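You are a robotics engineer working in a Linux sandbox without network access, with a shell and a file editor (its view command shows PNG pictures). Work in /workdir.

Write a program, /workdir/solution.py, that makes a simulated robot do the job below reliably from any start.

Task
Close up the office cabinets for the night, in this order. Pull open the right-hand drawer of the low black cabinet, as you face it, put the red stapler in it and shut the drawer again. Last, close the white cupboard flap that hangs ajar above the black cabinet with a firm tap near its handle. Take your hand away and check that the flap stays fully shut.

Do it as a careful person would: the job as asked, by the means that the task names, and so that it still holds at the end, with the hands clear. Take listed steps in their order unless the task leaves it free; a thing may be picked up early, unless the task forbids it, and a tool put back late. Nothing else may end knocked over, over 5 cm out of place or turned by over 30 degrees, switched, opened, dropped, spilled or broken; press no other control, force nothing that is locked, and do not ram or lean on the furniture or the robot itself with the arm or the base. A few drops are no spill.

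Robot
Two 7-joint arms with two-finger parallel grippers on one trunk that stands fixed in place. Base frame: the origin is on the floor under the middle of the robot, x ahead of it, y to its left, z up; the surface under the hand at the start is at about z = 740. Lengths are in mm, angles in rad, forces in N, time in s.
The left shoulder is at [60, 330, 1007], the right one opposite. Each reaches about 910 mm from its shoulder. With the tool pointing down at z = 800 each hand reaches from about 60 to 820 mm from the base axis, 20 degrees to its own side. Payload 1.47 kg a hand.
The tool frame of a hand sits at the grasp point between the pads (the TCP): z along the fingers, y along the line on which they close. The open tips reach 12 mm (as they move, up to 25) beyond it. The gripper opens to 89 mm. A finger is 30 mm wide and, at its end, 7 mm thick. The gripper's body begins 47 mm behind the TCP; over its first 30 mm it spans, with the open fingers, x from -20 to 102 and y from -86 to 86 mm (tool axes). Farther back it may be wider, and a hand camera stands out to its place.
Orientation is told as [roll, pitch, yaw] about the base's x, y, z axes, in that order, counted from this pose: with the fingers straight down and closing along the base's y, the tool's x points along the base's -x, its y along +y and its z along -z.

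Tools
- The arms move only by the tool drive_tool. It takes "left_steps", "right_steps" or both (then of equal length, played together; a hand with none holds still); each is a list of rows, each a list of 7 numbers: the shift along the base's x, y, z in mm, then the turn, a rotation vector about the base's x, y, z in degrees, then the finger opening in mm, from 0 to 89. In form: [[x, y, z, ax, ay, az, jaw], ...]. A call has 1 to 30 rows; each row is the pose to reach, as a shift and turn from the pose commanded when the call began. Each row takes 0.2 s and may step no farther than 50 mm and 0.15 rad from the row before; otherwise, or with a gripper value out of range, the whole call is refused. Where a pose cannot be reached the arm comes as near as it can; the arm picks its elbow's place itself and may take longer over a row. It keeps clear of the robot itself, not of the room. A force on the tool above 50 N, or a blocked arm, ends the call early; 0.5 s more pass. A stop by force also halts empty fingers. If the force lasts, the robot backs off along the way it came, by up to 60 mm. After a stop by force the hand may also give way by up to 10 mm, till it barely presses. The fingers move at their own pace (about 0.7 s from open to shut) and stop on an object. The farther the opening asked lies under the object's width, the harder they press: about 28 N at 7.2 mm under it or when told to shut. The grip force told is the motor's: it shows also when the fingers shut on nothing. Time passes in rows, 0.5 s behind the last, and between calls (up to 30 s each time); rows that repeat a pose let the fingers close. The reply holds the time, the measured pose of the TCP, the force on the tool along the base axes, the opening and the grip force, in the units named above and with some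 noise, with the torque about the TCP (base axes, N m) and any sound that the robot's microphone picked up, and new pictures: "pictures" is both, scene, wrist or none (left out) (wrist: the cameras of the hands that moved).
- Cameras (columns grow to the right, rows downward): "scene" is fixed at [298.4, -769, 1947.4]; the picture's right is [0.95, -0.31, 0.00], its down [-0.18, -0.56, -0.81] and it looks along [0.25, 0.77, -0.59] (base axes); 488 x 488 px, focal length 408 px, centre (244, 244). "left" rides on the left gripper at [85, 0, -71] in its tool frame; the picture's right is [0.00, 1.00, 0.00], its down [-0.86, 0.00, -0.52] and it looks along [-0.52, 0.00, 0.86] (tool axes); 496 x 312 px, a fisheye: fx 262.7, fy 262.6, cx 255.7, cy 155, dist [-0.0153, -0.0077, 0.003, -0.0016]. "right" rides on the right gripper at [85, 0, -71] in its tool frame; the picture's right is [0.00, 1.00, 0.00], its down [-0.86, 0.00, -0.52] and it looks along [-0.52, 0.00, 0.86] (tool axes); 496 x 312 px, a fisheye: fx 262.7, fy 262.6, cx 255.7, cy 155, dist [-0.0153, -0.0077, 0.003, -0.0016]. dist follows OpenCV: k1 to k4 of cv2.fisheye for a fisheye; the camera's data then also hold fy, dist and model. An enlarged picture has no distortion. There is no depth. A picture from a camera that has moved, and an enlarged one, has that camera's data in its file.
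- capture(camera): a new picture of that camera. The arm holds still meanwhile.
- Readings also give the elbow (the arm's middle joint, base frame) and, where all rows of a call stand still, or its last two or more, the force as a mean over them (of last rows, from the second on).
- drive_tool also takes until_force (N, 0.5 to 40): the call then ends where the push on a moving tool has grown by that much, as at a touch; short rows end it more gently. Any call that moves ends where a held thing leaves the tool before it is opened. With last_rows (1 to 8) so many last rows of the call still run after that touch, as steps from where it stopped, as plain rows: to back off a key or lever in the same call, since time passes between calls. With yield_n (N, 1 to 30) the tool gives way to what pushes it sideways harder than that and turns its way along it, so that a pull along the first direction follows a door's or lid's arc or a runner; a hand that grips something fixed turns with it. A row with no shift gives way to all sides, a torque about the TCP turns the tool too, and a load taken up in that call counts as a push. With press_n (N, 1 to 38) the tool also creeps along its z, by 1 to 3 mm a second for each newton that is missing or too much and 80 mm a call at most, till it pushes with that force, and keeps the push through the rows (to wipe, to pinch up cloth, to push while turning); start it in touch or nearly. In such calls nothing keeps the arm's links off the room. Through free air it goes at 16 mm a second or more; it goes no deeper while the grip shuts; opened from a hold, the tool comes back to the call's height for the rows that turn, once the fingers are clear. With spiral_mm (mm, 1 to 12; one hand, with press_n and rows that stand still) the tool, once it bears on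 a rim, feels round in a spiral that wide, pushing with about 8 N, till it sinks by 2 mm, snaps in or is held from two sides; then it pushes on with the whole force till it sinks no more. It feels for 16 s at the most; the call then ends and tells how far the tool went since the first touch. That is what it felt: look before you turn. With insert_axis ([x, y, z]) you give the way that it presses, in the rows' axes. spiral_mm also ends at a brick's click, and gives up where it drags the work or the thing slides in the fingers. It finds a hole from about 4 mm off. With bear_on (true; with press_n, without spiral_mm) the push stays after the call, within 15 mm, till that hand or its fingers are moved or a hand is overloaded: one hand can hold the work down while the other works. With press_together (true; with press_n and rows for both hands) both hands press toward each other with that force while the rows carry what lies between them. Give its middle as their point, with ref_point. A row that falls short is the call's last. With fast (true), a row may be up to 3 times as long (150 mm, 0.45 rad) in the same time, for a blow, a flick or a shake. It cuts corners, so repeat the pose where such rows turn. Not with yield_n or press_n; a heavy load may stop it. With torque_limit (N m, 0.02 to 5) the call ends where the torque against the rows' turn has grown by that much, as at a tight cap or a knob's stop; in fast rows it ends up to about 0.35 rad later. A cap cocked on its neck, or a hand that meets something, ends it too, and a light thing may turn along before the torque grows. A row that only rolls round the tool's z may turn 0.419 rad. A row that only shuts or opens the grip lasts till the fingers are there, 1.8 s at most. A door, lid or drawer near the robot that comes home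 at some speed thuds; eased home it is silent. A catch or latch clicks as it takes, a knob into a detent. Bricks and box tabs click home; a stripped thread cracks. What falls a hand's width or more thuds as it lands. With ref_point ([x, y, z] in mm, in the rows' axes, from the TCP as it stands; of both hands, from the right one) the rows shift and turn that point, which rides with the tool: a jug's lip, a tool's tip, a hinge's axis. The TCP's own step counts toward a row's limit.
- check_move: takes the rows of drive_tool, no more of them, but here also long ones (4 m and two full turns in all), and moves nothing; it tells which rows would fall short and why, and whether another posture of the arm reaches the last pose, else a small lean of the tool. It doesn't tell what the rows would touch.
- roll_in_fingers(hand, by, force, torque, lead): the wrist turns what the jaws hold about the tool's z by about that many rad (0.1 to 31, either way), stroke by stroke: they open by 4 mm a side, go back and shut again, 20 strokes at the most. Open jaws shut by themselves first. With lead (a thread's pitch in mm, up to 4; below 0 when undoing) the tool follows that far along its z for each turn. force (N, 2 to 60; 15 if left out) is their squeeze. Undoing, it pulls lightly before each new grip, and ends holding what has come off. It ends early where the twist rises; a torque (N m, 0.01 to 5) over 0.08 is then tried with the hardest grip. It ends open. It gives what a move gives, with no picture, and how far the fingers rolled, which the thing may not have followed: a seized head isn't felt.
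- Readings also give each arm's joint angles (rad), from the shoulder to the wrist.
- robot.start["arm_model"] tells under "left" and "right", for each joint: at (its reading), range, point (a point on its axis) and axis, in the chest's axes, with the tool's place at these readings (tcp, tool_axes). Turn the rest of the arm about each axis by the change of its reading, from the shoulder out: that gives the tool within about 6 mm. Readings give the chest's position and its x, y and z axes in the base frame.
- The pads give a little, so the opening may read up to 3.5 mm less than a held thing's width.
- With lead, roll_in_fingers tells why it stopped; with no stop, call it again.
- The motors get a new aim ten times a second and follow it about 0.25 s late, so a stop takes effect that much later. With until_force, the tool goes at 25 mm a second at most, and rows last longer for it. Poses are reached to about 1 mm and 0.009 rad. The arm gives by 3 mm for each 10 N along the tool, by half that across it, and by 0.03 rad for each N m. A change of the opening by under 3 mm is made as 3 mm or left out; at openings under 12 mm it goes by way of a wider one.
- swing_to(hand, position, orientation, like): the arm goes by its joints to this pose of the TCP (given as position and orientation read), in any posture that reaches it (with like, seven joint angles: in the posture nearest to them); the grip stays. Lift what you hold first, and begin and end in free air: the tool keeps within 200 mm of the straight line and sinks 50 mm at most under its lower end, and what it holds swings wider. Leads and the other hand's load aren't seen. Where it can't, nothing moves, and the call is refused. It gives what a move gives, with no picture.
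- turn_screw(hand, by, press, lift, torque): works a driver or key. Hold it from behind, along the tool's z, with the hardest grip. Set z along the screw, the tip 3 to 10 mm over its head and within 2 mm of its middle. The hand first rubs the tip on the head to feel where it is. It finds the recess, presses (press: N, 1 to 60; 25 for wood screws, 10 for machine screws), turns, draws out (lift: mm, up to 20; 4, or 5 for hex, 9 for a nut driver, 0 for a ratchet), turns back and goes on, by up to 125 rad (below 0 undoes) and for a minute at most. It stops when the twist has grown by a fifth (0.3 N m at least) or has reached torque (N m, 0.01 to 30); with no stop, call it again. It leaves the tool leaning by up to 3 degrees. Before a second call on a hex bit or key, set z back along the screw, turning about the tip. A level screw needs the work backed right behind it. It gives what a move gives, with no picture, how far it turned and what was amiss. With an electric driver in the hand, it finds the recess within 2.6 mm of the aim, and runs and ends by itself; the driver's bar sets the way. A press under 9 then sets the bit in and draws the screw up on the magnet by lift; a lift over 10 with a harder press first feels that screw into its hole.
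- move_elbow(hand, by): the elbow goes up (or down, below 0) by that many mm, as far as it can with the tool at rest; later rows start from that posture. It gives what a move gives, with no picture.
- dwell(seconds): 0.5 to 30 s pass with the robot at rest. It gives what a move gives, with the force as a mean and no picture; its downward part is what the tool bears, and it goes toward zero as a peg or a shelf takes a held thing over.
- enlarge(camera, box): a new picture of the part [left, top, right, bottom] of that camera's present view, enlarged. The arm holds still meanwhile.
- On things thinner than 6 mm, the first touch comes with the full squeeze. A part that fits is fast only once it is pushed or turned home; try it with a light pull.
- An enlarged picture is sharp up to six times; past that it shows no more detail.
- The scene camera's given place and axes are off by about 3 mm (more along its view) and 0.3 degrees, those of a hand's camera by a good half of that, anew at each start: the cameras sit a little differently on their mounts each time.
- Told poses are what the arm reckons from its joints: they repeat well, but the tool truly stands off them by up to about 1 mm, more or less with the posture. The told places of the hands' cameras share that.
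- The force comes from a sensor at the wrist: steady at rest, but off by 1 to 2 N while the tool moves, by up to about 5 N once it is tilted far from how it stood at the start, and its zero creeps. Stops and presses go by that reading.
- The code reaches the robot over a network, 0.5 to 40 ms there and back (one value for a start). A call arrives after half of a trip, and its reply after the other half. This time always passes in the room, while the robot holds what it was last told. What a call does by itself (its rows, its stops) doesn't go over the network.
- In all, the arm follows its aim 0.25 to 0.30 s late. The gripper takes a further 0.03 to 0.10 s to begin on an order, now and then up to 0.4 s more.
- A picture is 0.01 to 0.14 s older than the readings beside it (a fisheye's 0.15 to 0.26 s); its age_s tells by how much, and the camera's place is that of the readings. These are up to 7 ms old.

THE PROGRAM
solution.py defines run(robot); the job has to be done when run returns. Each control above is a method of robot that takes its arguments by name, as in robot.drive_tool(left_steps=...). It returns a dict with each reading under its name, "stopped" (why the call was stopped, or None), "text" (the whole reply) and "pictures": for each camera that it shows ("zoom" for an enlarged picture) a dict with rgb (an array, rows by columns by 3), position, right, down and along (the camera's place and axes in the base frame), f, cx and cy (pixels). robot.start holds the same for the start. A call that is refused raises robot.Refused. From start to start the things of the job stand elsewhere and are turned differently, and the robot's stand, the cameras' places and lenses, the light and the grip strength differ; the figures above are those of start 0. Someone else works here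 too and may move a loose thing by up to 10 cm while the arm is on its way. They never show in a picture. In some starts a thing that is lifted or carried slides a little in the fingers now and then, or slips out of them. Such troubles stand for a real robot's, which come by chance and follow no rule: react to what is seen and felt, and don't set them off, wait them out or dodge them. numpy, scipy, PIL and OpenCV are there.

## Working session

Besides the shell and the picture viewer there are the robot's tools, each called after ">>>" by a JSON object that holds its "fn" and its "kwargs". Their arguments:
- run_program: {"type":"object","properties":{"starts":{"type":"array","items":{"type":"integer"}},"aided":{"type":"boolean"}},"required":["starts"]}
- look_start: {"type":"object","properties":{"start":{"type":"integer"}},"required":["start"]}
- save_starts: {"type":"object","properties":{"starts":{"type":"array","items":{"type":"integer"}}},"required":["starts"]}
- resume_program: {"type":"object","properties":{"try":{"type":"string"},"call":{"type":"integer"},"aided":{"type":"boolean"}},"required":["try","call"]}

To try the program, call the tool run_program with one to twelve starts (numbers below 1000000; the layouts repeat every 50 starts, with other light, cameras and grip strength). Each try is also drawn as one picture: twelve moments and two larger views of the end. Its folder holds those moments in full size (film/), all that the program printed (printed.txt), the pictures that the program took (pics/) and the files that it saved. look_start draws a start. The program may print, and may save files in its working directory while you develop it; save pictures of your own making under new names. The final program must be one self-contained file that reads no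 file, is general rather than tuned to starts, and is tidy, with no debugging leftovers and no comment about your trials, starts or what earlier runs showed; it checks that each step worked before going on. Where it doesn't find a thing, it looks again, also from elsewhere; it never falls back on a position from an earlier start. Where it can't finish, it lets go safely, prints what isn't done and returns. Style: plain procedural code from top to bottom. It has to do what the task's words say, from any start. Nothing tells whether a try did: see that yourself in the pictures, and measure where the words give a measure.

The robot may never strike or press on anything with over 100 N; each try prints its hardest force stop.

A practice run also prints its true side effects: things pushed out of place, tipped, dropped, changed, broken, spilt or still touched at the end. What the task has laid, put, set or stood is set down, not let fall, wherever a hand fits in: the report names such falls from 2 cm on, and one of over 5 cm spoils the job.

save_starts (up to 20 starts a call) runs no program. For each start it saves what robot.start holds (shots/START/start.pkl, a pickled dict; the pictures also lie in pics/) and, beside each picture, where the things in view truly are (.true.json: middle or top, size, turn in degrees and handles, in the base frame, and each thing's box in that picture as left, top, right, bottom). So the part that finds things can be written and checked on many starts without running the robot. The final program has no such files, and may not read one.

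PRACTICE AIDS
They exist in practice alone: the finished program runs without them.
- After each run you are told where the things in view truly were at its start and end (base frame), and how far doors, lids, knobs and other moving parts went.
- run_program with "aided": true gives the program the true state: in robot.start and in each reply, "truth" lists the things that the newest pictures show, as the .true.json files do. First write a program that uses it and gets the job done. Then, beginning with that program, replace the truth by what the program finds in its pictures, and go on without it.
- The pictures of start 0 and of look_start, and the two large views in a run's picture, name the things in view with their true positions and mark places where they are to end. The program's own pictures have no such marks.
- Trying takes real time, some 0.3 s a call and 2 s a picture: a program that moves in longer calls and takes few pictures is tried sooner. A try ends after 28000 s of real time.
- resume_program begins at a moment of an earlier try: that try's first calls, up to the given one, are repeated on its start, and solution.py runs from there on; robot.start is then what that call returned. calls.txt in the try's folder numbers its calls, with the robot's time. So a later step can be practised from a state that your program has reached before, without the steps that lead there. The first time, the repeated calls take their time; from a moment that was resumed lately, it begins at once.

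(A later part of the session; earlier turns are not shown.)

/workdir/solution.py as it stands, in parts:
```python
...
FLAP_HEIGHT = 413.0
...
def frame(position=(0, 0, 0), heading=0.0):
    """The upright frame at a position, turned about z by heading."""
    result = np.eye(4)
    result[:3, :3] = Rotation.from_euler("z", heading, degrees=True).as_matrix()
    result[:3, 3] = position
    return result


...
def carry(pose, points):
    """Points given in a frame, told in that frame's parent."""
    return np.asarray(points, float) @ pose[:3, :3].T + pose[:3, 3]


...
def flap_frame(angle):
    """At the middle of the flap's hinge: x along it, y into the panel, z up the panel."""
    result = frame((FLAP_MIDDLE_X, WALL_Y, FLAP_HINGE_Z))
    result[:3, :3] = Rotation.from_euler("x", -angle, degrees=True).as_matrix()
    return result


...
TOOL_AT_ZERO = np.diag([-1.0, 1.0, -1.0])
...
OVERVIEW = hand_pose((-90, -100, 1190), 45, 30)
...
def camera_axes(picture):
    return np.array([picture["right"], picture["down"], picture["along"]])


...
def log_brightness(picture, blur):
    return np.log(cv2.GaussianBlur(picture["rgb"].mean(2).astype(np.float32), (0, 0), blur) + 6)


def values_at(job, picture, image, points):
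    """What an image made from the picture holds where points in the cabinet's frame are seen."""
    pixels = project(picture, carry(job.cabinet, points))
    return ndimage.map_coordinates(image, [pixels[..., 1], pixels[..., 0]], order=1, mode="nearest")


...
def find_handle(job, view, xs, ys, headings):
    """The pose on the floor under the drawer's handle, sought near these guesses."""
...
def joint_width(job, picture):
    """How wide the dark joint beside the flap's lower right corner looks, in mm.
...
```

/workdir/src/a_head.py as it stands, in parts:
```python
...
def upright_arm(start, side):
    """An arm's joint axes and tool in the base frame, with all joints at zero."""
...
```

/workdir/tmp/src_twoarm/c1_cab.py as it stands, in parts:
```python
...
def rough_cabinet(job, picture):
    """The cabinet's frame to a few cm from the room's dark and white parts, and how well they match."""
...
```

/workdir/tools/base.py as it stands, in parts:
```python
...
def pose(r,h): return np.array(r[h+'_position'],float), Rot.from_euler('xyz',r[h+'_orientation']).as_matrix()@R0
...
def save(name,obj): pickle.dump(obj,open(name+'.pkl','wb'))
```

```bash
cd /workdir && cat > tools/eval_flap.py <<'EOF'
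import sys,glob,json,os,pickle
from multiprocessing import Pool
from PIL import Image
for f in('a_head','b_move','c0_cam','c1_cab','c2_fit'): exec(open('/workdir/src/%s.py'%f).read())
exec(open('/workdir/solution.py').read().split('# ---------------------------------------------------------------- the drawer')[0])
def load(f):
    p=json.load(open(f[:-3]+'json')); p={k:(np.array(v) if isinstance(v,list) else v) for k,v in p.items()}
    p['rgb']=np.array(Image.open(f).convert('RGB')); return p
def tool_of(p,ref):
    # camera-in-tool from the start picture (tool at TOOL_AT_ZERO)
    C=np.eye(4); C[:3,:3]=camera_axes(p).T; C[:3,3]=p['position']
    K=np.eye(4); K[:3,:3]=np.array([[0,1,0],[-.856,0,-.517],[-.517,0,.856]]).T; K[:3,3]=(85,0,-71)
    return C@np.linalg.inv(K)
def cab_of(p):
    T=tool_of(p,None)@np.linalg.inv(OVERVIEW)
    cab=frame((*T[:2,3],0),np.degrees(np.arctan2(T[1,0],T[0,0])))
    job=SimpleNamespace(cabinet=cab)
    global pictures_from
    pictures_from=lambda job,v:[p]
    near=range(-60,61,4)
    return cab@find_handle(job,OVERVIEW,near,near,range(-8,9,2))
def one(d):
    fs=sorted(glob.glob(d+'/pics/*_left.png')); out=[]
    if len(fs)<4: return out
    try: cab=cab_of(load(fs[1]))
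    except Exception as e: return out
    for f in fs:
        p=load(f)
        if abs(p['position'][2]-1574)>6: continue
        job=SimpleNamespace(cabinet=cab)
        global pictures_from
        pictures_from=lambda job,v:[p]
        angles = np.arange(0, 35, 0.25)
        sides = [[(x, 0, z - FLAP_HEIGHT) for x in range(-280, 281, 10)] for z in (4, -4)]
        points = np.stack([carry(flap_frame(angle), sides) for angle in angles], 1)
        above, below = values_at(job, p, log_brightness(p, 1.0), points)
        c=(above - below).mean(1) - 0.005 * angles
        out.append((f,cab,angles[c.argmax()],c.max(),joint_width(job,p)))
    return out
if __name__=='__main__':
    ds=sorted(d for pat in sys.argv[1:] for d in glob.glob('/workdir/runs/'+pat))
    with Pool() as P: R=P.map(one,ds,1)
    pickle.dump(R,open('/workdir/tmp/flap.pkl','wb'))
    for d,r in zip(ds,R):
        if r: print(os.path.basename(d),' | '.join('%s a%.2f c%.2f j%.2f'%(os.path.basename(x[0])[:3],*x[2:]) for x in r))
EOF
python3 tools/eval_flap.py '055*' '054*' '053*' '047*' '046*' '033*' '03[0-2]*'
```

```text
032_start31 070 a18.25 c0.73 j0.02 | 077 a0.00 c0.35 j1.73 | 085 a0.25 c0.33 j2.60
032_start33 137 a19.25 c0.77 j0.06 | 145 a0.50 c0.31 j2.99
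033_start100 070 a18.75 c0.74 j0.03 | 077 a0.50 c0.36 j0.22 | 085 a0.75 c0.29 j2.44
033_start101 070 a20.25 c0.69 j0.08 | 077 a1.25 c0.31 j2.39
033_start102 096 a19.50 c0.69 j0.01 | 104 a0.50 c0.32 j2.99
033_start103 098 a19.75 c0.65 j0.01 | 106 a0.50 c0.31 j2.84
033_start104 071 a19.00 c0.80 j0.08 | 079 a0.50 c0.43 j0.61 | 086 a0.50 c0.35 j3.24
033_start105 087 a19.25 c0.70 j0.04 | 095 a0.50 c0.35 j2.79
033_start106 072 a19.00 c0.65 j0.06 | 079 a0.50 c0.32 j2.74
033_start108 071 a19.00 c0.68 j0.12 | 079 a0.25 c0.32 j2.97
033_start109 096 a19.25 c0.66 j0.05 | 103 a0.25 c0.31 j2.55
033_start81 108 a19.75 c0.70 j0.02 | 116 a0.75 c0.33 j2.51
033_start83 070 a20.50 c0.69 j0.01 | 077 a1.25 c0.33 j2.35
046_start114 097 a19.50 c0.67 j0.03 | 104 a1.00 c0.33 j2.74
046_start119 097 a19.50 c0.69 j0.02 | 105 a0.50 c0.33 j2.34
046_start131 072 a20.00 c0.64 j0.01 | 079 a0.50 c0.35 j2.81
046_start134 109 a19.50 c0.61 j0.10 | 116 a0.25 c0.31 j1.67 | 124 a0.25 c0.31 j1.97
046_start139 101 a19.50 c0.72 j0.03 | 108 a0.50 c0.32 j2.68
046_start157 098 a19.25 c0.70 j0.02 | 106 a0.50 c0.35 j1.44 | 113 a0.75 c0.32 j2.70
047_start40 071 a19.00 c0.70 j0.01 | 079 a0.50 c0.31 j1.96
047_start41 163 a20.25 c0.64 j0.05 | 170 a0.75 c0.35 j2.58
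047_start42 098 a20.50 c0.63 j0.05 | 107 a1.25 c0.30 j2.48
047_start43 099 a18.25 c0.69 j0.03 | 107 a0.00 c0.35 j1.89
047_start44 071 a19.25 c0.74 j0.02 | 078 a0.75 c0.34 j1.34 | 085 a0.75 c0.31 j2.40
047_start45 096 a19.50 c0.64 j0.03 | 104 a0.50 c0.32 j2.50
047_start46 071 a19.50 c0.70 j0.12 | 078 a0.75 c0.33 j2.79
047_start47 098 a20.00 c0.68 j0.04 | 106 a0.75 c0.32 j2.44
047_start48 096 a19.50 c0.65 j0.06 | 104 a1.25 c0.32 j2.74
047_start49 097 a19.25 c0.74 j0.05 | 105 a0.75 c0.33 j3.12
053_start103 071 a20.50 c0.62 j0.02 | 080 a0.75 c0.30 j2.82
053_start24 072 a20.00 c0.69 j0.02 | 082 a1.25 c0.33 j2.86
053_start26 072 a18.75 c0.71 j0.01 | 079 a0.50 c0.33 j2.79
053_start3 071 a20.75 c0.65 j0.07 | 078 a1.25 c0.33 j2.78
053_start41 100 a19.25 c0.73 j0.01 | 108 a0.50 c0.31 j2.42
053_start45 099 a19.50 c0.61 j0.17 | 107 a0.50 c0.31 j2.57
053_start62 099 a18.75 c0.70 j0.01 | 107 a0.50 c0.33 j1.76 | 115 a0.50 c0.31 j2.63
053_start75 098 a19.50 c0.69 j0.01 | 106 a0.50 c0.36 j2.78
054_start100 114 a19.75 c0.73 j0.05 | 122 a0.75 c0.33 j2.45
054_start103 071 a20.00 c0.64 j0.02 | 078 a0.50 c0.34 j2.65
054_start108 074 a18.00 c0.73 j0.12 | 081 a0.00 c0.40 j0.40 | 088 a0.00 c0.32 j1.64 | 096 a0.00 c0.32 j3.54
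054_start115 108 a19.50 c0.64 j0.01 | 115 a0.50 c0.31 j2.27
054_start41 072 a19.75 c0.70 j0.02 | 080 a0.75 c0.33 j2.61
054_start60 104 a19.25 c0.67 j0.10 | 114 a0.00 c0.35 j2.68
054_start75 071 a20.00 c0.67 j0.01 | 078 a0.75 c0.35 j2.52
055_start190 071 a19.50 c0.66 j0.02 | 079 a0.75 c0.32 j2.50
055_start191 072 a19.50 c0.68 j0.05 | 079 a1.00 c0.31 j2.60
055_start192 070 a19.50 c0.69 j0.03 | 077 a0.25 c0.34 j2.77
055_start193 113 a19.00 c0.72 j0.02 | 121 a0.25 c0.36 j1.73 | 128 a0.50 c0.32 j2.90
055_start194 072 a19.00 c0.64 j0.02 | 079 a0.75 c0.30 j1.99
055_start195 097 a20.00 c0.68 j0.02 | 104 a1.00 c0.35 j2.45
055_start196 107 a19.25 c0.65 j0.01 | 115 a0.25 c0.34 j2.81
055_start197 097 a19.25 c0.65 j0.03 | 104 a0.75 c0.32 j2.73
055_start198 108 a20.00 c0.69 j0.08 | 115 a0.75 c0.34 j3.16
055_start199 097 a19.50 c0.64 j0.05 | 104 a0.75 c0.30 j2.87
```

>>> {"fn": "run_program", "kwargs": {"starts": [200,203,207,211,214,218,222,225,229,232,236,239], "aided": false}}

```text
start 200: the program ran to its end; ended at 117 s after 62 calls; force stops 0; side effects: none; picture: runs/056_start200/film.png
truly, at the start (base frame, mm): right base drawer middle [864.0, 174.0, 841.0], slid to 0.0 (shut 0.0, open 374.0); stapler middle [824.0, 18.0, 971.0], turned 133.0 degrees; right cupboard flap middle [687.0, 285.0, 1580.0], turned to 20.0 degrees (shut 0.0, open 85.0); price list middle [544.0, 375.0, 959.0], turned 39.0 degrees; colour meter middle [442.0, -397.0, 855.0], turned -105.0 degrees; service log middle [283.0, 636.0, 961.0], turned 45.0 degrees; hole punch lever middle [710.0, 252.0, 1013.0], turned to -0.0 degrees (shut 0.0, open 16.0)
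truly, at the end (base frame, mm): right base drawer middle [864.0, 174.0, 841.0], slid to 0.0 (shut 0.0, open 374.0); right cupboard flap middle [737.0, 336.0, 1571.0], turned to 0.0 degrees (shut 0.0, open 85.0); mains cable spool middle [417.0, -785.0, 925.0], turned -135.0 degrees
truly, parts that move: right base drawer slides from 0 (shut) to 374 (open) mm: 0 at the start, 0 to 296.7 on the way, 0 at the end; right cupboard flap turns from 0 (shut) to 85 (open) degrees: 20 at the start, 0 to 20 on the way, 0 at the end; hole punch lever turns from 0 (shut) to 16 (open) degrees: -0 at the start, -0 to -0 on the way, -0 at the end; stapler arm turns from 0 (shut) to 9 (open) degrees: -0 at the start, -0 to 0.6 on the way, -0 at the end; middle base drawer slides from 0 (shut) to 374 (open) mm: 0 at the start, 0 to 0 on the way, 0 at the end; right base door turns from 0 (shut) to 100 (open) degrees: 0 at the start, 0 to 0 on the way, 0 at the end
Done: the stapler is in the shut drawer, and the flap stays shut.

start 203: the program ran to its end; ended at 8 s after 4 calls; force stops 0; side effects: none; picture: runs/056_start203/film.png
truly, at the start (base frame, mm): right base drawer middle [899.0, 138.0, 841.0], slid to 0.0 (shut 0.0, open 374.0); stapler middle [882.0, 43.0, 971.0], turned 168.0 degrees; right cupboard flap middle [722.0, 250.0, 1580.0], turned to 20.0 degrees (shut 0.0, open 85.0); price list middle [580.0, 339.0, 959.0], turned 39.0 degrees; service log middle [318.0, 601.0, 961.0], turned 45.0 degrees; colour meter middle [477.0, -432.0, 855.0], turned -105.0 degrees
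truly, at the end (base frame, mm): right base drawer middle [899.0, 138.0, 841.0], slid to 0.0 (shut 0.0, open 374.0); stapler middle [882.0, 43.0, 971.0], turned 168.0 degrees; right cupboard flap middle [722.0, 250.0, 1580.0], turned to 20.0 degrees (shut 0.0, open 85.0)
truly, parts that move: right base drawer slides from 0 (shut) to 374 (open) mm: 0 at the start, 0 to 0 on the way, 0 at the end; right cupboard flap turns from 0 (shut) to 85 (open) degrees: 20 at the start, 20 to 20 on the way, 20 at the end
Stopped: the drawer's handle is not to be seen. Not done: find the cabinet, open the drawer, put the stapler in the drawer, shut the drawer, tap the flap shut.

start 207: the program ran to its end; ended at 154 s after 86 calls; force stops 0; side effects: none; picture: runs/056_start207/film.png
truly, at the start (base frame, mm): right base drawer middle [899.0, 138.0, 841.0], slid to 0.0 (shut 0.0, open 374.0); stapler middle [851.0, 21.0, 971.0], turned 68.0 degrees; right cupboard flap middle [722.0, 250.0, 1580.0], turned to 20.0 degrees (shut 0.0, open 85.0); price list middle [580.0, 339.0, 959.0], turned 39.0 degrees; service log middle [318.0, 601.0, 961.0], turned 45.0 degrees; colour meter middle [477.0, -432.0, 855.0], turned -105.0 degrees
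truly, at the end (base frame, mm): right base drawer middle [899.0, 138.0, 841.0], slid to 0.0 (shut 0.0, open 374.0); right cupboard flap middle [773.0, 300.0, 1571.0], turned to 0.1 degrees (shut 0.0, open 85.0)
truly, parts that move: right base drawer slides from 0 (shut) to 374 (open) mm: 0 at the start, 0 to 296.4 on the way, 0 at the end; right cupboard flap turns from 0 (shut) to 85 (open) degrees: 20 at the start, 0.1 to 20 on the way, 0.1 at the end; stapler arm turns from 0 (shut) to 9 (open) degrees: -0 at the start, -0 to 2.9 on the way, -0 at the end; hole punch lever turns from 0 (shut) to 16 (open) degrees: -0 at the start, -0 to -0 on the way, -0 at the end; middle base drawer slides from 0 (shut) to 374 (open) mm: 0 at the start, 0 to 0 on the way, 0 at the end; right base door turns from 0 (shut) to 100 (open) degrees: 0 at the start, 0 to 0 on the way, 0 at the end
Done: the stapler is in the shut drawer, and the flap stays shut.

start 211: the program ran to its end; ended at 115 s after 63 calls; force stops 1, the hardest at 50 N; side effects: none; picture: runs/056_start211/film.png
truly, at the start (base frame, mm): right base drawer middle [828.0, 138.0, 841.0], slid to 0.0 (shut 0.0, open 374.0); stapler middle [804.0, 42.0, 971.0], turned 7.0 degrees; right cupboard flap middle [652.0, 250.0, 1580.0], turned to 20.0 degrees (shut 0.0, open 85.0); price list middle [509.0, 339.0, 959.0], turned 39.0 degrees; service log middle [247.0, 601.0, 961.0], turned 45.0 degrees; colour meter middle [407.0, -432.0, 855.0], turned -105.0 degrees; grants binder middle [594.0, 608.0, 1112.0], turned -45.0 degrees; leases binder middle [547.0, 655.0, 1112.0], turned -45.0 degrees; hole punch lever middle [674.0, 217.0, 1013.0], turned to -0.0 degrees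 (shut 0.0, open 16.0); travel binder middle [501.0, 701.0, 1112.0], turned -45.0 degrees; middle base drawer middle [516.0, 451.0, 841.0], slid to 0.0 (shut 0.0, open 374.0)
truly, at the end (base frame, mm): right base drawer middle [828.0, 138.0, 841.0], slid to 0.0 (shut 0.0, open 374.0); right cupboard flap middle [702.0, 300.0, 1571.0], turned to 0.0 degrees (shut 0.0, open 85.0); colour meter middle [407.0, -432.0, 855.0], turned -105.0 degrees; mains cable spool middle [382.0, -820.0, 925.0], turned -135.0 degrees
truly, parts that move: right base drawer slides from 0 (shut) to 374 (open) mm: 0 at the start, 0 to 295.5 on the way, 0 at the end; right cupboard flap turns from 0 (shut) to 85 (open) degrees: 20 at the start, 0 to 20 on the way, 0 at the end; hole punch lever turns from 0 (shut) to 16 (open) degrees: -0 at the start, -0 to -0 on the way, -0 at the end; middle base drawer slides from 0 (shut) to 374 (open) mm: 0 at the start, 0 to 0 on the way, 0 at the end; stapler arm turns from 0 (shut) to 9 (open) degrees: -0 at the start, -0 to 2.1 on the way, -0 at the end; right base door turns from 0 (shut) to 100 (open) degrees: 0 at the start, 0 to 0 on the way, 0 at the end
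Done: the stapler is in the shut drawer, and the flap stays shut.

start 214: the program ran to its end; ended at 149 s after 86 calls; force stops 0; side effects: none; picture: runs/056_start214/film.png
truly, at the start (base frame, mm): right base drawer middle [864.0, 174.0, 841.0], slid to 0.0 (shut 0.0, open 374.0); stapler middle [822.0, 82.0, 971.0], turned -69.0 degrees; right cupboard flap middle [687.0, 285.0, 1580.0], turned to 20.0 degrees (shut 0.0, open 85.0); price list middle [544.0, 375.0, 959.0], turned 39.0 degrees; colour meter middle [442.0, -397.0, 855.0], turned -105.0 degrees; service log middle [283.0, 636.0, 961.0], turned 45.0 degrees; hole punch lever middle [710.0, 252.0, 1013.0], turned to -0.0 degrees (shut 0.0, open 16.0)
truly, at the end (base frame, mm): right base drawer middle [864.0, 174.0, 841.0], slid to 0.0 (shut 0.0, open 374.0); right cupboard flap middle [737.0, 336.0, 1571.0], turned to 0.0 degrees (shut 0.0, open 85.0); mains cable spool middle [417.0, -785.0, 925.0], turned -135.0 degrees
truly, parts that move: right base drawer slides from 0 (shut) to 374 (open) mm: 0 at the start, 0 to 297.2 on the way, 0 at the end; right cupboard flap turns from 0 (shut) to 85 (open) degrees: 20 at the start, 0 to 20 on the way, 0 at the end; hole punch lever turns from 0 (shut) to 16 (open) degrees: -0 at the start, -0 to -0 on the way, -0 at the end; stapler arm turns from 0 (shut) to 9 (open) degrees: -0 at the start, -0 to 0.2 on the way, -0 at the end; middle base drawer slides from 0 (shut) to 374 (open) mm: 0 at the start, 0 to 0 on the way, 0 at the end; right base door turns from 0 (shut) to 100 (open) degrees: 0 at the start, 0 to 0 on the way, 0 at the end
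Done: the stapler is in the shut drawer, and the flap stays shut.

start 218: the program ran to its end; ended at 182 s after 107 calls; force stops 0; side effects: none; picture: runs/056_start218/film.png
truly, at the start (base frame, mm): right base drawer middle [864.0, 174.0, 841.0], slid to 0.0 (shut 0.0, open 374.0); stapler middle [849.0, 156.0, 971.0], turned -20.0 degrees; right cupboard flap middle [687.0, 285.0, 1580.0], turned to 20.0 degrees (shut 0.0, open 85.0); price list middle [544.0, 375.0, 959.0], turned 39.0 degrees; colour meter middle [442.0, -397.0, 855.0], turned -105.0 degrees; service log middle [283.0, 636.0, 961.0], turned 45.0 degrees; hole punch lever middle [710.0, 252.0, 1013.0], turned to -0.0 degrees (shut 0.0, open 16.0)
truly, at the end (base frame, mm): right base drawer middle [864.0, 174.0, 841.0], slid to 0.0 (shut 0.0, open 374.0); right cupboard flap middle [737.0, 336.0, 1571.0], turned to 0.0 degrees (shut 0.0, open 85.0); mains cable spool middle [417.0, -785.0, 925.0], turned -135.0 degrees
truly, parts that move: right base drawer slides from 0 (shut) to 374 (open) mm: 0 at the start, 0 to 297.4 on the way, 0 at the end; right cupboard flap turns from 0 (shut) to 85 (open) degrees: 20 at the start, 0 to 20 on the way, 0 at the end; hole punch lever turns from 0 (shut) to 16 (open) degrees: -0 at the start, -0 to -0 on the way, -0 at the end; stapler arm turns from 0 (shut) to 9 (open) degrees: -0 at the start, -0 to -0 on the way, -0 at the end; middle base drawer slides from 0 (shut) to 374 (open) mm: 0 at the start, 0 to 0 on the way, 0 at the end; right base door turns from 0 (shut) to 100 (open) degrees: 0 at the start, 0 to 0 on the way, 0 at the end
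Done: the stapler is in the shut drawer, and the flap stays shut.

start 222: the program ran to its end; ended at 147 s after 85 calls; force stops 0; side effects: none; picture: runs/056_start222/film.png
truly, at the start (base frame, mm): right base drawer middle [899.0, 138.0, 841.0], slid to 0.0 (shut 0.0, open 374.0); stapler middle [875.0, 69.0, 971.0], turned -1.0 degrees; right cupboard flap middle [722.0, 250.0, 1580.0], turned to 20.0 degrees (shut 0.0, open 85.0); price list middle [580.0, 339.0, 959.0], turned 39.0 degrees; service log middle [318.0, 601.0, 961.0], turned 45.0 degrees; colour meter middle [477.0, -432.0, 855.0], turned -105.0 degrees
truly, at the end (base frame, mm): right base drawer middle [899.0, 138.0, 841.0], slid to 0.0 (shut 0.0, open 374.0); right cupboard flap middle [773.0, 300.0, 1571.0], turned to 0.0 degrees (shut 0.0, open 85.0)
truly, parts that move: right base drawer slides from 0 (shut) to 374 (open) mm: 0 at the start, 0 to 296.2 on the way, 0 at the end; right cupboard flap turns from 0 (shut) to 85 (open) degrees: 20 at the start, 0 to 20 on the way, 0 at the end; hole punch lever turns from 0 (shut) to 16 (open) degrees: -0 at the start, -0 to -0 on the way, -0 at the end; stapler arm turns from 0 (shut) to 9 (open) degrees: -0 at the start, -0 to 0.4 on the way, -0 at the end; middle base drawer slides from 0 (shut) to 374 (open) mm: 0 at the start, 0 to 0 on the way, 0 at the end; right base door turns from 0 (shut) to 100 (open) degrees: 0 at the start, 0 to 0 on the way, 0 at the end
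Done: the stapler is in the shut drawer, and the flap stays shut.

start 225: the program ran to its end; ended at 134 s after 70 calls; force stops 0; side effects: none; picture: runs/056_start225/film.png
truly, at the start (base frame, mm): right base drawer middle [899.0, 138.0, 841.0], slid to 0.0 (shut 0.0, open 374.0); stapler middle [902.0, 48.0, 971.0], turned -171.0 degrees; right cupboard flap middle [722.0, 250.0, 1580.0], turned to 20.0 degrees (shut 0.0, open 85.0); price list middle [580.0, 339.0, 959.0], turned 39.0 degrees; service log middle [318.0, 601.0, 961.0], turned 45.0 degrees; colour meter middle [477.0, -432.0, 855.0], turned -105.0 degrees
truly, at the end (base frame, mm): right base drawer middle [899.0, 138.0, 841.0], slid to 0.0 (shut 0.0, open 374.0); right cupboard flap middle [773.0, 300.0, 1571.0], turned to 0.1 degrees (shut 0.0, open 85.0)
truly, parts that move: right base drawer slides from 0 (shut) to 374 (open) mm: 0 at the start, 0 to 296.1 on the way, 0 at the end; right cupboard flap turns from 0 (shut) to 85 (open) degrees: 20 at the start, 0.1 to 20 on the way, 0.1 at the end; hole punch lever turns from 0 (shut) to 16 (open) degrees: -0 at the start, -0 to -0 on the way, -0 at the end; stapler arm turns from 0 (shut) to 9 (open) degrees: -0 at the start, -0 to -0 on the way, -0 at the end; middle base drawer slides from 0 (shut) to 374 (open) mm: 0 at the start, 0 to 0 on the way, 0 at the end; right base door turns from 0 (shut) to 100 (open) degrees: 0 at the start, 0 to 0 on the way, 0 at the end
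Done: the stapler is in the shut drawer, and the flap stays shut.

start 229: the program ran to its end; ended at 116 s after 63 calls; force stops 0; side effects: none; picture: runs/056_start229/film.png
truly, at the start (base frame, mm): right base drawer middle [438.0, 684.0, 841.0], slid to 0.0 (shut 0.0, open 374.0); stapler middle [482.0, 625.0, 971.0], turned 12.0 degrees; right cupboard flap middle [234.0, 638.0, 1580.0], turned to 20.0 degrees (shut 0.0, open 85.0); hole punch lever middle [274.0, 630.0, 1013.0], turned to -0.0 degrees (shut 0.0, open 16.0); stapler arm middle [483.0, 625.0, 996.0], turned to -0.0 degrees (shut 0.0, open 9.0); hole punch middle [270.0, 640.0, 974.0], turned 20.0 degrees; sealed deionised water bottle middle [630.0, 630.0, 1110.0], turned -30.0 degrees
truly, at the end (base frame, mm): right base drawer middle [438.0, 684.0, 841.0], slid to -0.0 (shut 0.0, open 374.0); right cupboard flap middle [234.0, 709.0, 1571.0], turned to 0.0 degrees (shut 0.0, open 85.0)
truly, parts that move: right base drawer slides from 0 (shut) to 374 (open) mm: 0 at the start, 0 to 296.9 on the way, -0 at the end; right cupboard flap turns from 0 (shut) to 85 (open) degrees: 20 at the start, 0 to 20 on the way, 0 at the end; hole punch lever turns from 0 (shut) to 16 (open) degrees: -0 at the start, -0 to -0 on the way, -0 at the end; stapler arm turns from 0 (shut) to 9 (open) degrees: -0 at the start, -0 to -0 on the way, -0 at the end; middle base drawer slides from 0 (shut) to 374 (open) mm: 0 at the start, 0 to 0 on the way, 0 at the end; right base door turns from 0 (shut) to 100 (open) degrees: 0 at the start, 0 to 0 on the way, 0 at the end
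Done: the stapler is in the shut drawer, and the flap stays shut.

start 232: the program ran to its end; ended at 163 s after 101 calls; force stops 0; side effects: none; picture: runs/056_start232/film.png
truly, at the start (base frame, mm): right base drawer middle [899.0, 138.0, 841.0], slid to 0.0 (shut 0.0, open 374.0); stapler middle [894.0, 60.0, 971.0], turned 134.0 degrees; right cupboard flap middle [722.0, 250.0, 1580.0], turned to 20.0 degrees (shut 0.0, open 85.0); price list middle [580.0, 339.0, 959.0], turned 39.0 degrees; service log middle [318.0, 601.0, 961.0], turned 45.0 degrees; colour meter middle [477.0, -432.0, 855.0], turned -105.0 degrees
truly, at the end (base frame, mm): right base drawer middle [899.0, 138.0, 841.0], slid to -0.0 (shut 0.0, open 374.0); right cupboard flap middle [773.0, 300.0, 1571.0], turned to -0.0 degrees (shut 0.0, open 85.0)
truly, parts that move: right base drawer slides from 0 (shut) to 374 (open) mm: 0 at the start, 0 to 296.3 on the way, -0 at the end; right cupboard flap turns from 0 (shut) to 85 (open) degrees: 20 at the start, -0 to 20 on the way, -0 at the end; hole punch lever turns from 0 (shut) to 16 (open) degrees: -0 at the start, -0 to -0 on the way, -0 at the end; stapler arm turns from 0 (shut) to 9 (open) degrees: -0 at the start, -0 to -0 on the way, -0 at the end; middle base drawer slides from 0 (shut) to 374 (open) mm: 0 at the start, 0 to 0 on the way, 0 at the end; right base door turns from 0 (shut) to 100 (open) degrees: 0 at the start, 0 to 0 on the way, 0 at the end
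Done: the stapler is in the shut drawer, and the flap stays shut.

start 236: the program ran to its end; ended at 124 s after 67 calls; force stops 1, the hardest at 50 N; side effects: none; picture: runs/056_start236/film.png
truly, at the start (base frame, mm): right base drawer middle [438.0, 734.0, 841.0], slid to 0.0 (shut 0.0, open 374.0); stapler middle [467.0, 713.0, 971.0], turned 32.0 degrees; right cupboard flap middle [234.0, 688.0, 1580.0], turned to 20.0 degrees (shut 0.0, open 85.0); hole punch lever middle [274.0, 680.0, 1013.0], turned to -0.0 degrees (shut 0.0, open 16.0)
truly, at the end (base frame, mm): right base drawer middle [438.0, 734.0, 841.0], slid to 0.0 (shut 0.0, open 374.0); right cupboard flap middle [234.0, 759.0, 1571.0], turned to 0.0 degrees (shut 0.0, open 85.0)
truly, parts that move: right base drawer slides from 0 (shut) to 374 (open) mm: 0 at the start, 0 to 298.5 on the way, 0 at the end; right cupboard flap turns from 0 (shut) to 85 (open) degrees: 20 at the start, -0 to 20 on the way, 0 at the end; hole punch lever turns from 0 (shut) to 16 (open) degrees: -0 at the start, -0 to -0 on the way, -0 at the end; stapler arm turns from 0 (shut) to 9 (open) degrees: -0 at the start, -0 to -0 on the way, -0 at the end; middle base drawer slides from 0 (shut) to 374 (open) mm: 0 at the start, 0 to 0 on the way, 0 at the end; right base door turns from 0 (shut) to 100 (open) degrees: 0 at the start, 0 to 0 on the way, 0 at the end
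Done: the stapler is in the shut drawer, and the flap stays shut.

start 239: the program ran to its end; ended at 24 s after 20 calls; force stops 0; side effects: none; picture: runs/056_start239/film.png
truly, at the start (base frame, mm): right base drawer middle [899.0, 138.0, 841.0], slid to 0.0 (shut 0.0, open 374.0); stapler middle [915.0, 81.0, 971.0], turned 151.0 degrees; right cupboard flap middle [722.0, 250.0, 1580.0], turned to 20.0 degrees (shut 0.0, open 85.0); price list middle [580.0, 339.0, 959.0], turned 39.0 degrees; service log middle [318.0, 601.0, 961.0], turned 45.0 degrees; colour meter middle [477.0, -432.0, 855.0], turned -105.0 degrees
truly, at the end (base frame, mm): right base drawer middle [899.0, 138.0, 841.0], slid to 0.0 (shut 0.0, open 374.0); stapler middle [915.0, 81.0, 971.0], turned 151.0 degrees; right cupboard flap middle [722.0, 250.0, 1580.0], turned to 20.0 degrees (shut 0.0, open 85.0); hole punch lever middle [745.0, 217.0, 1013.0], turned to -0.0 degrees (shut 0.0, open 16.0); hole punch middle [750.0, 226.0, 974.0], turned -25.0 degrees; stapler arm middle [914.0, 81.0, 996.0], turned to -0.0 degrees (shut 0.0, open 9.0); sealed deionised water bottle middle [997.0, -35.0, 1110.0], turned -75.0 degrees; price list middle [580.0, 339.0, 959.0], turned 39.0 degrees; sealed deionised water bottle middle [1047.0, -102.0, 1110.0], turned -65.0 degrees
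truly, parts that move: right base drawer slides from 0 (shut) to 374 (open) mm: 0 at the start, 0 to 0 on the way, 0 at the end; right cupboard flap turns from 0 (shut) to 85 (open) degrees: 20 at the start, 20 to 20 on the way, 20 at the end; hole punch lever turns from 0 (shut) to 16 (open) degrees: -0 at the start, -0 to -0 on the way, -0 at the end; stapler arm turns from 0 (shut) to 9 (open) degrees: -0 at the start, -0 to -0 on the way, -0 at the end
Stopped: the drawer's handle is not to be seen. Not done: find the cabinet, open the drawer, put the stapler in the drawer, shut the drawer, tap the flap shut.
```

```bash
cd /workdir && cp solution.py tmp/solution_clean_v4.py; for s in 203 239; do cat runs/056_start$s/calls.txt | tr '\n' ';'; echo; ls runs/056_start$s/pics; done
cat > tools/rough.py <<'EOF'
import sys,glob,json,os,pickle,time
from multiprocessing import Pool
from PIL import Image
exec(open('/workdir/solution.py').read().split('# ---------------------------------------------------------------- the drawer')[0])
np.set_printoptions(precision=2,suppress=True,linewidth=170)
def load(f):
    p=json.load(open(f[:-3]+'json')); p={k:(np.array(v) if isinstance(v,list) else v) for k,v in p.items()}
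    p['rgb']=np.array(Image.open(f).convert('RGB')); return p
EOF
python3 -c "
from PIL import Image
import glob
fs=[sorted(glob.glob('runs/056_start%d/pics/*_scene.png'%s))[-1] for s in (203,239,207)]
o=Image.new('RGB',(488*3,488+312))
for i,f in enumerate(fs): o.paste(Image.open(f).convert('RGB'),(488*i,0))
for i,f in enumerate(sorted(glob.glob('runs/056_start239/pics/*_left.png'))[1:4]): o.paste(Image.open(f).convert('RGB'),(488*i,488))
o.save('tmp/s.png')"; ls tmp | head -80
```

```text
1 2.2 s drive_tool;2 2.2 s capture;3 7.0 s drive_tool;4 8.4 s drive_tool;
000_left.json
000_left.png
000_right.json
000_right.png
000_scene.json
000_scene.png
002_scene.json
002_scene.png
1 2.2 s drive_tool;2 2.2 s capture;3 9.0 s drive_tool;4 10.0 s dwell;5 10.0 s capture;6 11.3 s drive_tool;7 12.3 s dwell;8 12.3 s capture;9 13.4 s drive_tool;10 14.4 s dwell;11 14.4 s capture;12 16.1 s drive_tool;13 17.2 s dwell;14 17.2 s capture;15 18.5 s drive_tool;16 19.5 s dwell;17 19.5 s capture;18 21.0 s drive_tool;19 22.2 s drive_tool;20 23.7 s drive_tool;
000_left.json
000_left.png
000_right.json
000_right.png
000_scene.json
000_scene.png
002_scene.json
002_scene.png
006_left.json
006_left.png
009_left.json
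009_left.png
013_left.json
013_left.png
016_left.json
016_left.png
020_left.json
020_left.png
a.png
abc.png
arms.pkl
b.png
c.png
cls.py
dbg.py
e1.py
e2.py
e3.py
e4.py
e5.py
e6.py
e7.py
e8.py
e9.py
ends.pkl
ends.png
fallback_v1.py
flap.pkl
fn.py
fn2.py
fn3.py
g740.png
g955.png
gY221.png
gY30.png
garm1.png
garm2.png
gr.png
gside.png
gst.png
gstart.png
gtop.png
gtop38.png
items.pkl
m.png
moved_before.txt
s.png
s193.png
s196.png
s198.png
s41.png
s77.png
shape.py
solution_clean_v2.py
solution_clean_v3.py
solution_clean_v4.py
src_bak1
src_bak2
src_bak3
src_bak4
src_bak5
src_twoarm
sweep.py
t.py
t1.py
t10.py
t11.py
t12.py
t13.py
t2.py
t3.py
t4.py
t5.py
t6.py
t7.py
t8.py
t9.py
trace.txt
two.png
```

View /workdir/tmp/s.png

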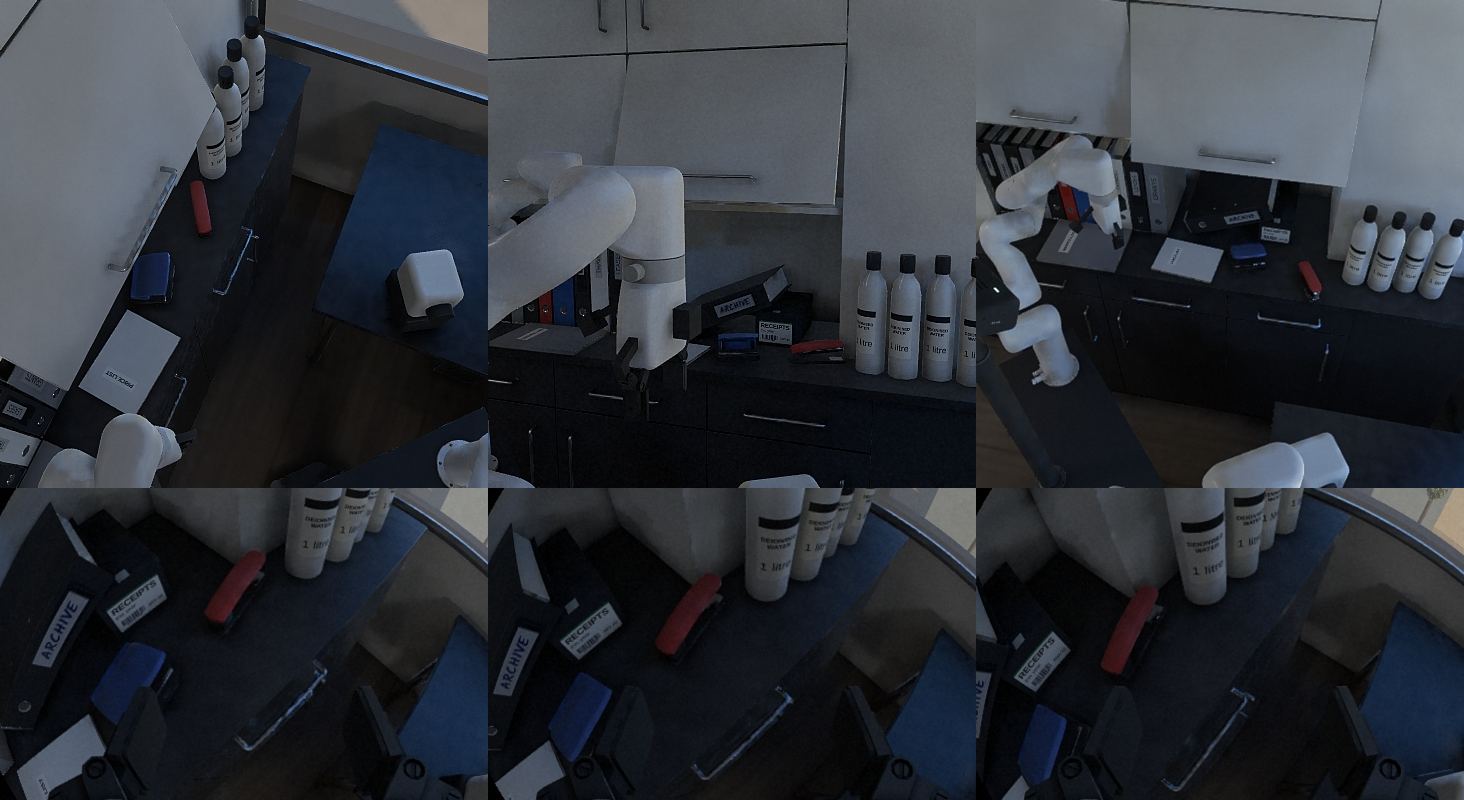

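>>> {"fn": "save_starts", "kwargs": {"starts": [203,239,300,301,302,303,304,305,306,307,308,309,310,311,312,313,314,315,316,317]}}

```text
shots/203: start.pkl, pics/000_scene.true.json, pics/000_right.true.json, pics/000_left.true.json
shots/239: start.pkl, pics/000_scene.true.json, pics/000_right.true.json, pics/000_left.true.json
shots/300: start.pkl, pics/000_scene.true.json, pics/000_right.true.json, pics/000_left.true.json
shots/301: start.pkl, pics/000_scene.true.json, pics/000_right.true.json, pics/000_left.true.json
shots/302: start.pkl, pics/000_scene.true.json, pics/000_right.true.json, pics/000_left.true.json
shots/303: start.pkl, pics/000_scene.true.json, pics/000_right.true.json, pics/000_left.true.json
shots/304: start.pkl, pics/000_scene.true.json, pics/000_right.true.json, pics/000_left.true.json
shots/305: start.pkl, pics/000_scene.true.json, pics/000_right.true.json, pics/000_left.true.json
shots/306: start.pkl, pics/000_scene.true.json, pics/000_right.true.json, pics/000_left.true.json
shots/307: start.pkl, pics/000_scene.true.json, pics/000_right.true.json, pics/000_left.true.json
shots/308: start.pkl, pics/000_scene.true.json, pics/000_right.true.json, pics/000_left.true.json
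shots/309: start.pkl, pics/000_scene.true.json, pics/000_right.true.json, pics/000_left.true.json
shots/310: start.pkl, pics/000_scene.true.json, pics/000_right.true.json, pics/000_left.true.json
shots/311: start.pkl, pics/000_scene.true.json, pics/000_right.true.json, pics/000_left.true.json
shots/312: start.pkl, pics/000_scene.true.json, pics/000_right.true.json, pics/000_left.true.json
shots/313: start.pkl, pics/000_scene.true.json, pics/000_right.true.json, pics/000_left.true.json
shots/314: start.pkl, pics/000_scene.true.json, pics/000_right.true.json, pics/000_left.true.json
shots/315: start.pkl, pics/000_scene.true.json, pics/000_right.true.json, pics/000_left.true.json
shots/316: start.pkl, pics/000_scene.true.json, pics/000_right.true.json, pics/000_left.true.json
shots/317: start.pkl, pics/000_scene.true.json, pics/000_right.true.json, pics/000_left.true.json
```

```bash
cd /workdir && ls shots | sort -n | tr '\n' ' '; ls shots/0 shots/0/pics; nproc
```

```text
0 1 2 3 4 5 6 7 8 9 10 11 12 13 14 15 16 17 18 19 20 21 22 23 24 25 26 27 28 29 203 239 300 301 302 303 304 305 306 307 308 309 310 311 312 313 314 315 316 317 shots/0:
pics
start.pkl

shots/0/pics:
000_left.json
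000_left.png
000_left.true.json
000_right.json
000_right.png
000_right.true.json
000_scene.json
000_scene.png
000_scene.true.json
2
```

```bash
cd /workdir && cat > tools/rough.py <<'EOF'
import sys,glob,json,os,pickle,time
from multiprocessing import Pool
from PIL import Image,ImageDraw
for f in('a_head','b_move','c0_cam','c1_cab','c2_fit'): exec(open('/workdir/src/%s.py'%f).read())
np.set_printoptions(precision=2,suppress=True,linewidth=170)
def load(f):
    p=json.load(open(f[:-3]+'json')); p={k:(np.array(v) if isinstance(v,list) else v) for k,v in p.items()}
    p['rgb']=np.array(Image.open(f).convert('RGB')); return p
def heading_of(pose): return np.degrees(np.arctan2(pose[1, 0], pose[0, 0]))
def true_cab(k):
    T=[t for f in glob.glob('/workdir/shots/%d/pics/*.true.json'%k) for t in json.load(open(f))['things']]
    dr=[t for t in T if t['name']=='right base drawer']
    if not dr: return None
    dr=dr[0]; n=np.array(dr['axis'],float); n/=np.linalg.norm(n); o=np.array(dr['handles'][0],float); o[2]=0
    return frame(o,np.degrees(np.arctan2(n[0],-n[1])))
def mkjob(k):
    st=pickle.load(open('/workdir/shots/%d/start.pkl'%k,'rb'))
    return SimpleNamespace(now=dict(st),arms={h:upright_arm(st,h) for h in('left','right')},cabinet=None,drawer_out=0.,flap_angle=20.,punch=None,stapler=None,jaw=89.),st
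def err(cab,true):
    E=np.linalg.inv(true)@cab; return np.r_[E[:2,3],heading_of(E)]
def one(k):
    job,st=mkjob(k); true=true_cab(k); t=time.time()
    cab,m=rough_cabinet(job,st['pictures']['scene'])
    return k,st['pictures']['scene']['position'],st['pictures']['scene']['f'],m,None if true is None else err(cab,true),None if true is None else np.r_[true[:2,3],heading_of(true)],time.time()-t
if __name__=='__main__':
    ks=[int(a) for a in sys.argv[1:]] or sorted(int(d) for d in os.listdir('/workdir/shots'))
    with Pool() as P:
        for k,p,f,m,e,t,dt in P.imap(one,ks): print(k,'cam',np.round(p),'f%.0f'%f,'match %.2f'%m,'err',None if e is None else e.round(),'true',None if t is None else t.round(),'%.0fs'%dt)
EOF
python3 tools/rough.py
```

```text
0 cam [ 298. -769. 1947.] f408 match 0.88 err [ 2. -5.  0.] true [718.  28. -45.] 1s
1 cam [ 234. -765. 1929.] f394 match 0.87 err [-1.  5. -1.] true [754.  -7. -45.] 1s
2 cam [ 224. -436. 2221.] f408 match 0.86 err [-2.  1. -1.] true [718.  28. -45.] 1s
3 cam [ 317. -632. 2110.] f428 match 0.89 err [-9.  5. -1.] true [754.  -7. -45.] 1s
4 cam [   1. -824. 2334.] f575 match 0.85 err [5. 4. 0.] true [683.  -7. -45.] 1s
5 cam [ 973. -227. 2244.] f538 match 0.80 err [6. 2. 3.] true [438. 528.   0.] 1s
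6 cam [  79. -941. 2214.] f556 match 0.84 err [ 14. -15.  -0.] true [718.  28. -45.] 1s
7 cam [ 111. -692. 1939.] f408 match 0.84 err [-4. 12. -1.] true [754.  -7. -45.] 1s
8 cam [ 125. -506. 2127.] f391 match 0.86 err [-7.  3. -0.] true [718.  28. -45.] 1s
9 cam [ 208. -745. 1939.] f409 match 0.86 err [-8.  4.  0.] true [718.  28. -45.] 1s
10 cam [ 342. -853. 1840.] f403 match 0.89 err [10. 11.  3.] true [718.  28. -45.] 1s
11 cam [-130. -995. 2059.] f545 match 0.83 err [  6. -19.   1.] true [683.  -7. -45.] 1s
12 cam [ 240. -897. 1687.] f402 match 0.87 err [-5.  9.  0.] true [718.  28. -45.] 1s
13 cam [ 902. -463. 2111.] f516 match 0.86 err [-4. 13. -0.] true [438. 528.   0.] 1s
14 cam [1147. -310. 2184.] f493 match 0.68 err [-6.  5.  1.] true [718.  28. -45.] 1s
15 cam [ 339. -747. 1994.] f414 match 0.88 err [ 3. -3.  0.] true [718.  28. -45.] 1s
16 cam [ 222. -737. 1954.] f410 match 0.86 err [-12. -10.   1.] true [718.  28. -45.] 1s
17 cam [ 776. -384. 2245.] f514 match 0.86 err [-9. 15. -0.] true [438. 528.   0.] 1s
18 cam [  348. -1113.  2102.] f547 match 0.88 err [ 1. -4.  1.] true [718.  28. -45.] 1s
19 cam [ 451. -682. 2092.] f430 match 0.87 err [3. 1. 2.] true [718.  28. -45.] 1s
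20 cam [ 124. -756. 1929.] f407 match 0.84 err [-2. 14. -0.] true [683.  -7. -45.] 1s
21 cam [ 251. -742. 1968.] f407 match 0.87 err [-6.  7. -1.] true [754.  -7. -45.] 1s
22 cam [  20. -878. 2246.] f560 match 0.85 err [ 7. -9. -0.] true [754.  -7. -45.] 1s
23 cam [ 171. -668. 2008.] f390 match 0.85 err [-8. -2. -0.] true [718.  28. -45.] 1s
24 cam [ 630. -750. 1886.] f439 match 0.84 err [-7. 11.  1.] true [438. 528.   0.] 1s
25 cam [ 264. -589. 2128.] f433 match 0.88 err [-1. -9. -0.] true [754.  -7. -45.] 1s
26 cam [ 760. -275. 2324.] f525 match 0.86 err [-6.  2. -0.] true [438. 528.   0.] 1s
27 cam [ 145. -932. 2253.] f560 match 0.83 err [-0.  3.  0.] true [718.  28. -45.] 1s
28 cam [ 211. -699. 2045.] f399 match 0.85 err [-7. 17. -1.] true [683.  -7. -45.] 1s
29 cam [ 767. -639. 1984.] f446 match 0.82 err [ 2. 14.  1.] true [438. 478.   0.] 1s
203 cam [ 194.  214. 2345.] f592 match 0.71 err [ 368. -894.  -55.] true [754.  -7. -45.] 1s
239 cam [  -21. -1228.  1543.] f621 match 0.84 err [16. 34.  7.] true [754.  -7. -45.] 1s
300 cam [  290. -1000.  2230.] f556 match 0.87 err [ 2. -5.  1.] true [718.  28. -45.] 1s
301 cam [-124. -933. 2075.] f545 match 0.85 err [ -1. -10.   1.] true [754.  -7. -45.] 1s
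302 cam [  419. -1050.  2205.] f557 match 0.87 err [ 2. 11.  1.] true [718.  28. -45.] 1s
303 cam [  91. -708. 1904.] f407 match 0.83 err [ -1. -10.  -1.] true [754.  -7. -45.] 1s
304 cam [   36. -1124.  1994.] f538 match 0.85 err [-12.  16.   0.] true [683.  -7. -45.] 1s
305 cam [ 778. -526. 2120.] f434 match 0.80 err [ 7. 21.  2.] true [438. 528.   0.] 1s
306 cam [  19. -814. 2311.] f536 match 0.85 err [-3.  7. -0.] true [718.  28. -45.] 1s
307 cam [ 207. -702. 1990.] f410 match 0.86 err [-11.   2.  -1.] true [754.  -7. -45.] 1s
308 cam [  164. -1053.  2112.] f545 match 0.86 err [-14.   4.  -2.] true [718.  28. -45.] 1s
309 cam [ 487. -741. 2037.] f423 match 0.86 err [8. 3. 3.] true [718.  28. -45.] 1s
310 cam [ 266. -693. 2028.] f399 match 0.86 err [0. 1. 0.] true [718.  28. -45.] 1s
311 cam [ -13.  561. 2159.] f574 match 0.76 err [ 208. -962.  -69.] true [683.  -7. -45.] 1s
312 cam [ 277. -779. 1927.] f403 match 0.88 err [-3. -1.  0.] true [718.  28. -45.] 1s
313 cam [ 570. -437. 2272.] f491 match 0.85 err [-4. -1. -0.] true [438. 528.   0.] 1s
314 cam [ 315. -712. 2026.] f417 match 0.88 err [-3. -3.  0.] true [718.  28. -45.] 1s
315 cam [ 296. -660. 2075.] f424 match 0.88 err [ 1.  2. -0.] true [718.  28. -45.] 1s
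316 cam [  337. -1159.  2020.] f542 match 0.88 err [  6. -16.   1.] true [718.  28. -45.] 1s
317 cam [ 601. -446. 2257.] f495 match 0.85 err [ 9. -3. -0.] true [438. 528.   0.] 1s
```

>>> {"fn": "save_starts", "kwargs": {"starts": [318,319,320,321,322,323,324,325,326,327,328,329,330,331,332,333,334,335,336,337]}}

```text
shots/318: start.pkl, pics/000_scene.true.json, pics/000_right.true.json, pics/000_left.true.json
shots/319: start.pkl, pics/000_scene.true.json, pics/000_right.true.json, pics/000_left.true.json
shots/320: start.pkl, pics/000_scene.true.json, pics/000_right.true.json, pics/000_left.true.json
shots/321: start.pkl, pics/000_scene.true.json, pics/000_right.true.json, pics/000_left.true.json
shots/322: start.pkl, pics/000_scene.true.json, pics/000_right.true.json, pics/000_left.true.json
shots/323: start.pkl, pics/000_scene.true.json, pics/000_right.true.json, pics/000_left.true.json
shots/324: start.pkl, pics/000_scene.true.json, pics/000_right.true.json, pics/000_left.true.json
shots/325: start.pkl, pics/000_scene.true.json, pics/000_right.true.json, pics/000_left.true.json
shots/326: start.pkl, pics/000_scene.true.json, pics/000_right.true.json, pics/000_left.true.json
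shots/327: start.pkl, pics/000_scene.true.json, pics/000_right.true.json, pics/000_left.true.json
shots/328: start.pkl, pics/000_scene.true.json, pics/000_right.true.json, pics/000_left.true.json
shots/329: start.pkl, pics/000_scene.true.json, pics/000_right.true.json, pics/000_left.true.json
shots/330: start.pkl, pics/000_scene.true.json, pics/000_right.true.json, pics/000_left.true.json
shots/331: start.pkl, pics/000_scene.true.json, pics/000_right.true.json, pics/000_left.true.json
shots/332: start.pkl, pics/000_scene.true.json, pics/000_right.true.json, pics/000_left.true.json
shots/333: start.pkl, pics/000_scene.true.json, pics/000_right.true.json, pics/000_left.true.json
shots/334: start.pkl, pics/000_scene.true.json, pics/000_right.true.json, pics/000_left.true.json
shots/335: start.pkl, pics/000_scene.true.json, pics/000_right.true.json, pics/000_left.true.json
shots/336: start.pkl, pics/000_scene.true.json, pics/000_right.true.json, pics/000_left.true.json
shots/337: start.pkl, pics/000_scene.true.json, pics/000_right.true.json, pics/000_left.true.json
```

>>> {"fn": "save_starts", "kwargs": {"starts": [338,339,340,341,342,343,344,345,346,347,348,349,350,351,352,353,354,355,356,357]}}

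```text
shots/338: start.pkl, pics/000_scene.true.json, pics/000_right.true.json, pics/000_left.true.json
shots/339: start.pkl, pics/000_scene.true.json, pics/000_right.true.json, pics/000_left.true.json
shots/340: start.pkl, pics/000_scene.true.json, pics/000_right.true.json, pics/000_left.true.json
shots/341: start.pkl, pics/000_scene.true.json, pics/000_right.true.json, pics/000_left.true.json
shots/342: start.pkl, pics/000_scene.true.json, pics/000_right.true.json, pics/000_left.true.json
shots/343: start.pkl, pics/000_scene.true.json, pics/000_right.true.json, pics/000_left.true.json
shots/344: start.pkl, pics/000_scene.true.json, pics/000_right.true.json, pics/000_left.true.json
shots/345: start.pkl, pics/000_scene.true.json, pics/000_right.true.json, pics/000_left.true.json
shots/346: start.pkl, pics/000_scene.true.json, pics/000_right.true.json, pics/000_left.true.json
shots/347: start.pkl, pics/000_scene.true.json, pics/000_right.true.json, pics/000_left.true.json
shots/348: start.pkl, pics/000_scene.true.json, pics/000_right.true.json, pics/000_left.true.json
shots/349: start.pkl, pics/000_scene.true.json, pics/000_right.true.json, pics/000_left.true.json
shots/350: start.pkl, pics/000_scene.true.json, pics/000_right.true.json, pics/000_left.true.json
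shots/351: start.pkl, pics/000_scene.true.json, pics/000_right.true.json, pics/000_left.true.json
shots/352: start.pkl, pics/000_scene.true.json, pics/000_right.true.json, pics/000_left.true.json
shots/353: start.pkl, pics/000_scene.true.json, pics/000_right.true.json, pics/000_left.true.json
shots/354: start.pkl, pics/000_scene.true.json, pics/000_right.true.json, pics/000_left.true.json
shots/355: start.pkl, pics/000_scene.true.json, pics/000_right.true.json, pics/000_left.true.json
shots/356: start.pkl, pics/000_scene.true.json, pics/000_right.true.json, pics/000_left.true.json
shots/357: start.pkl, pics/000_scene.true.json, pics/000_right.true.json, pics/000_left.true.json
```

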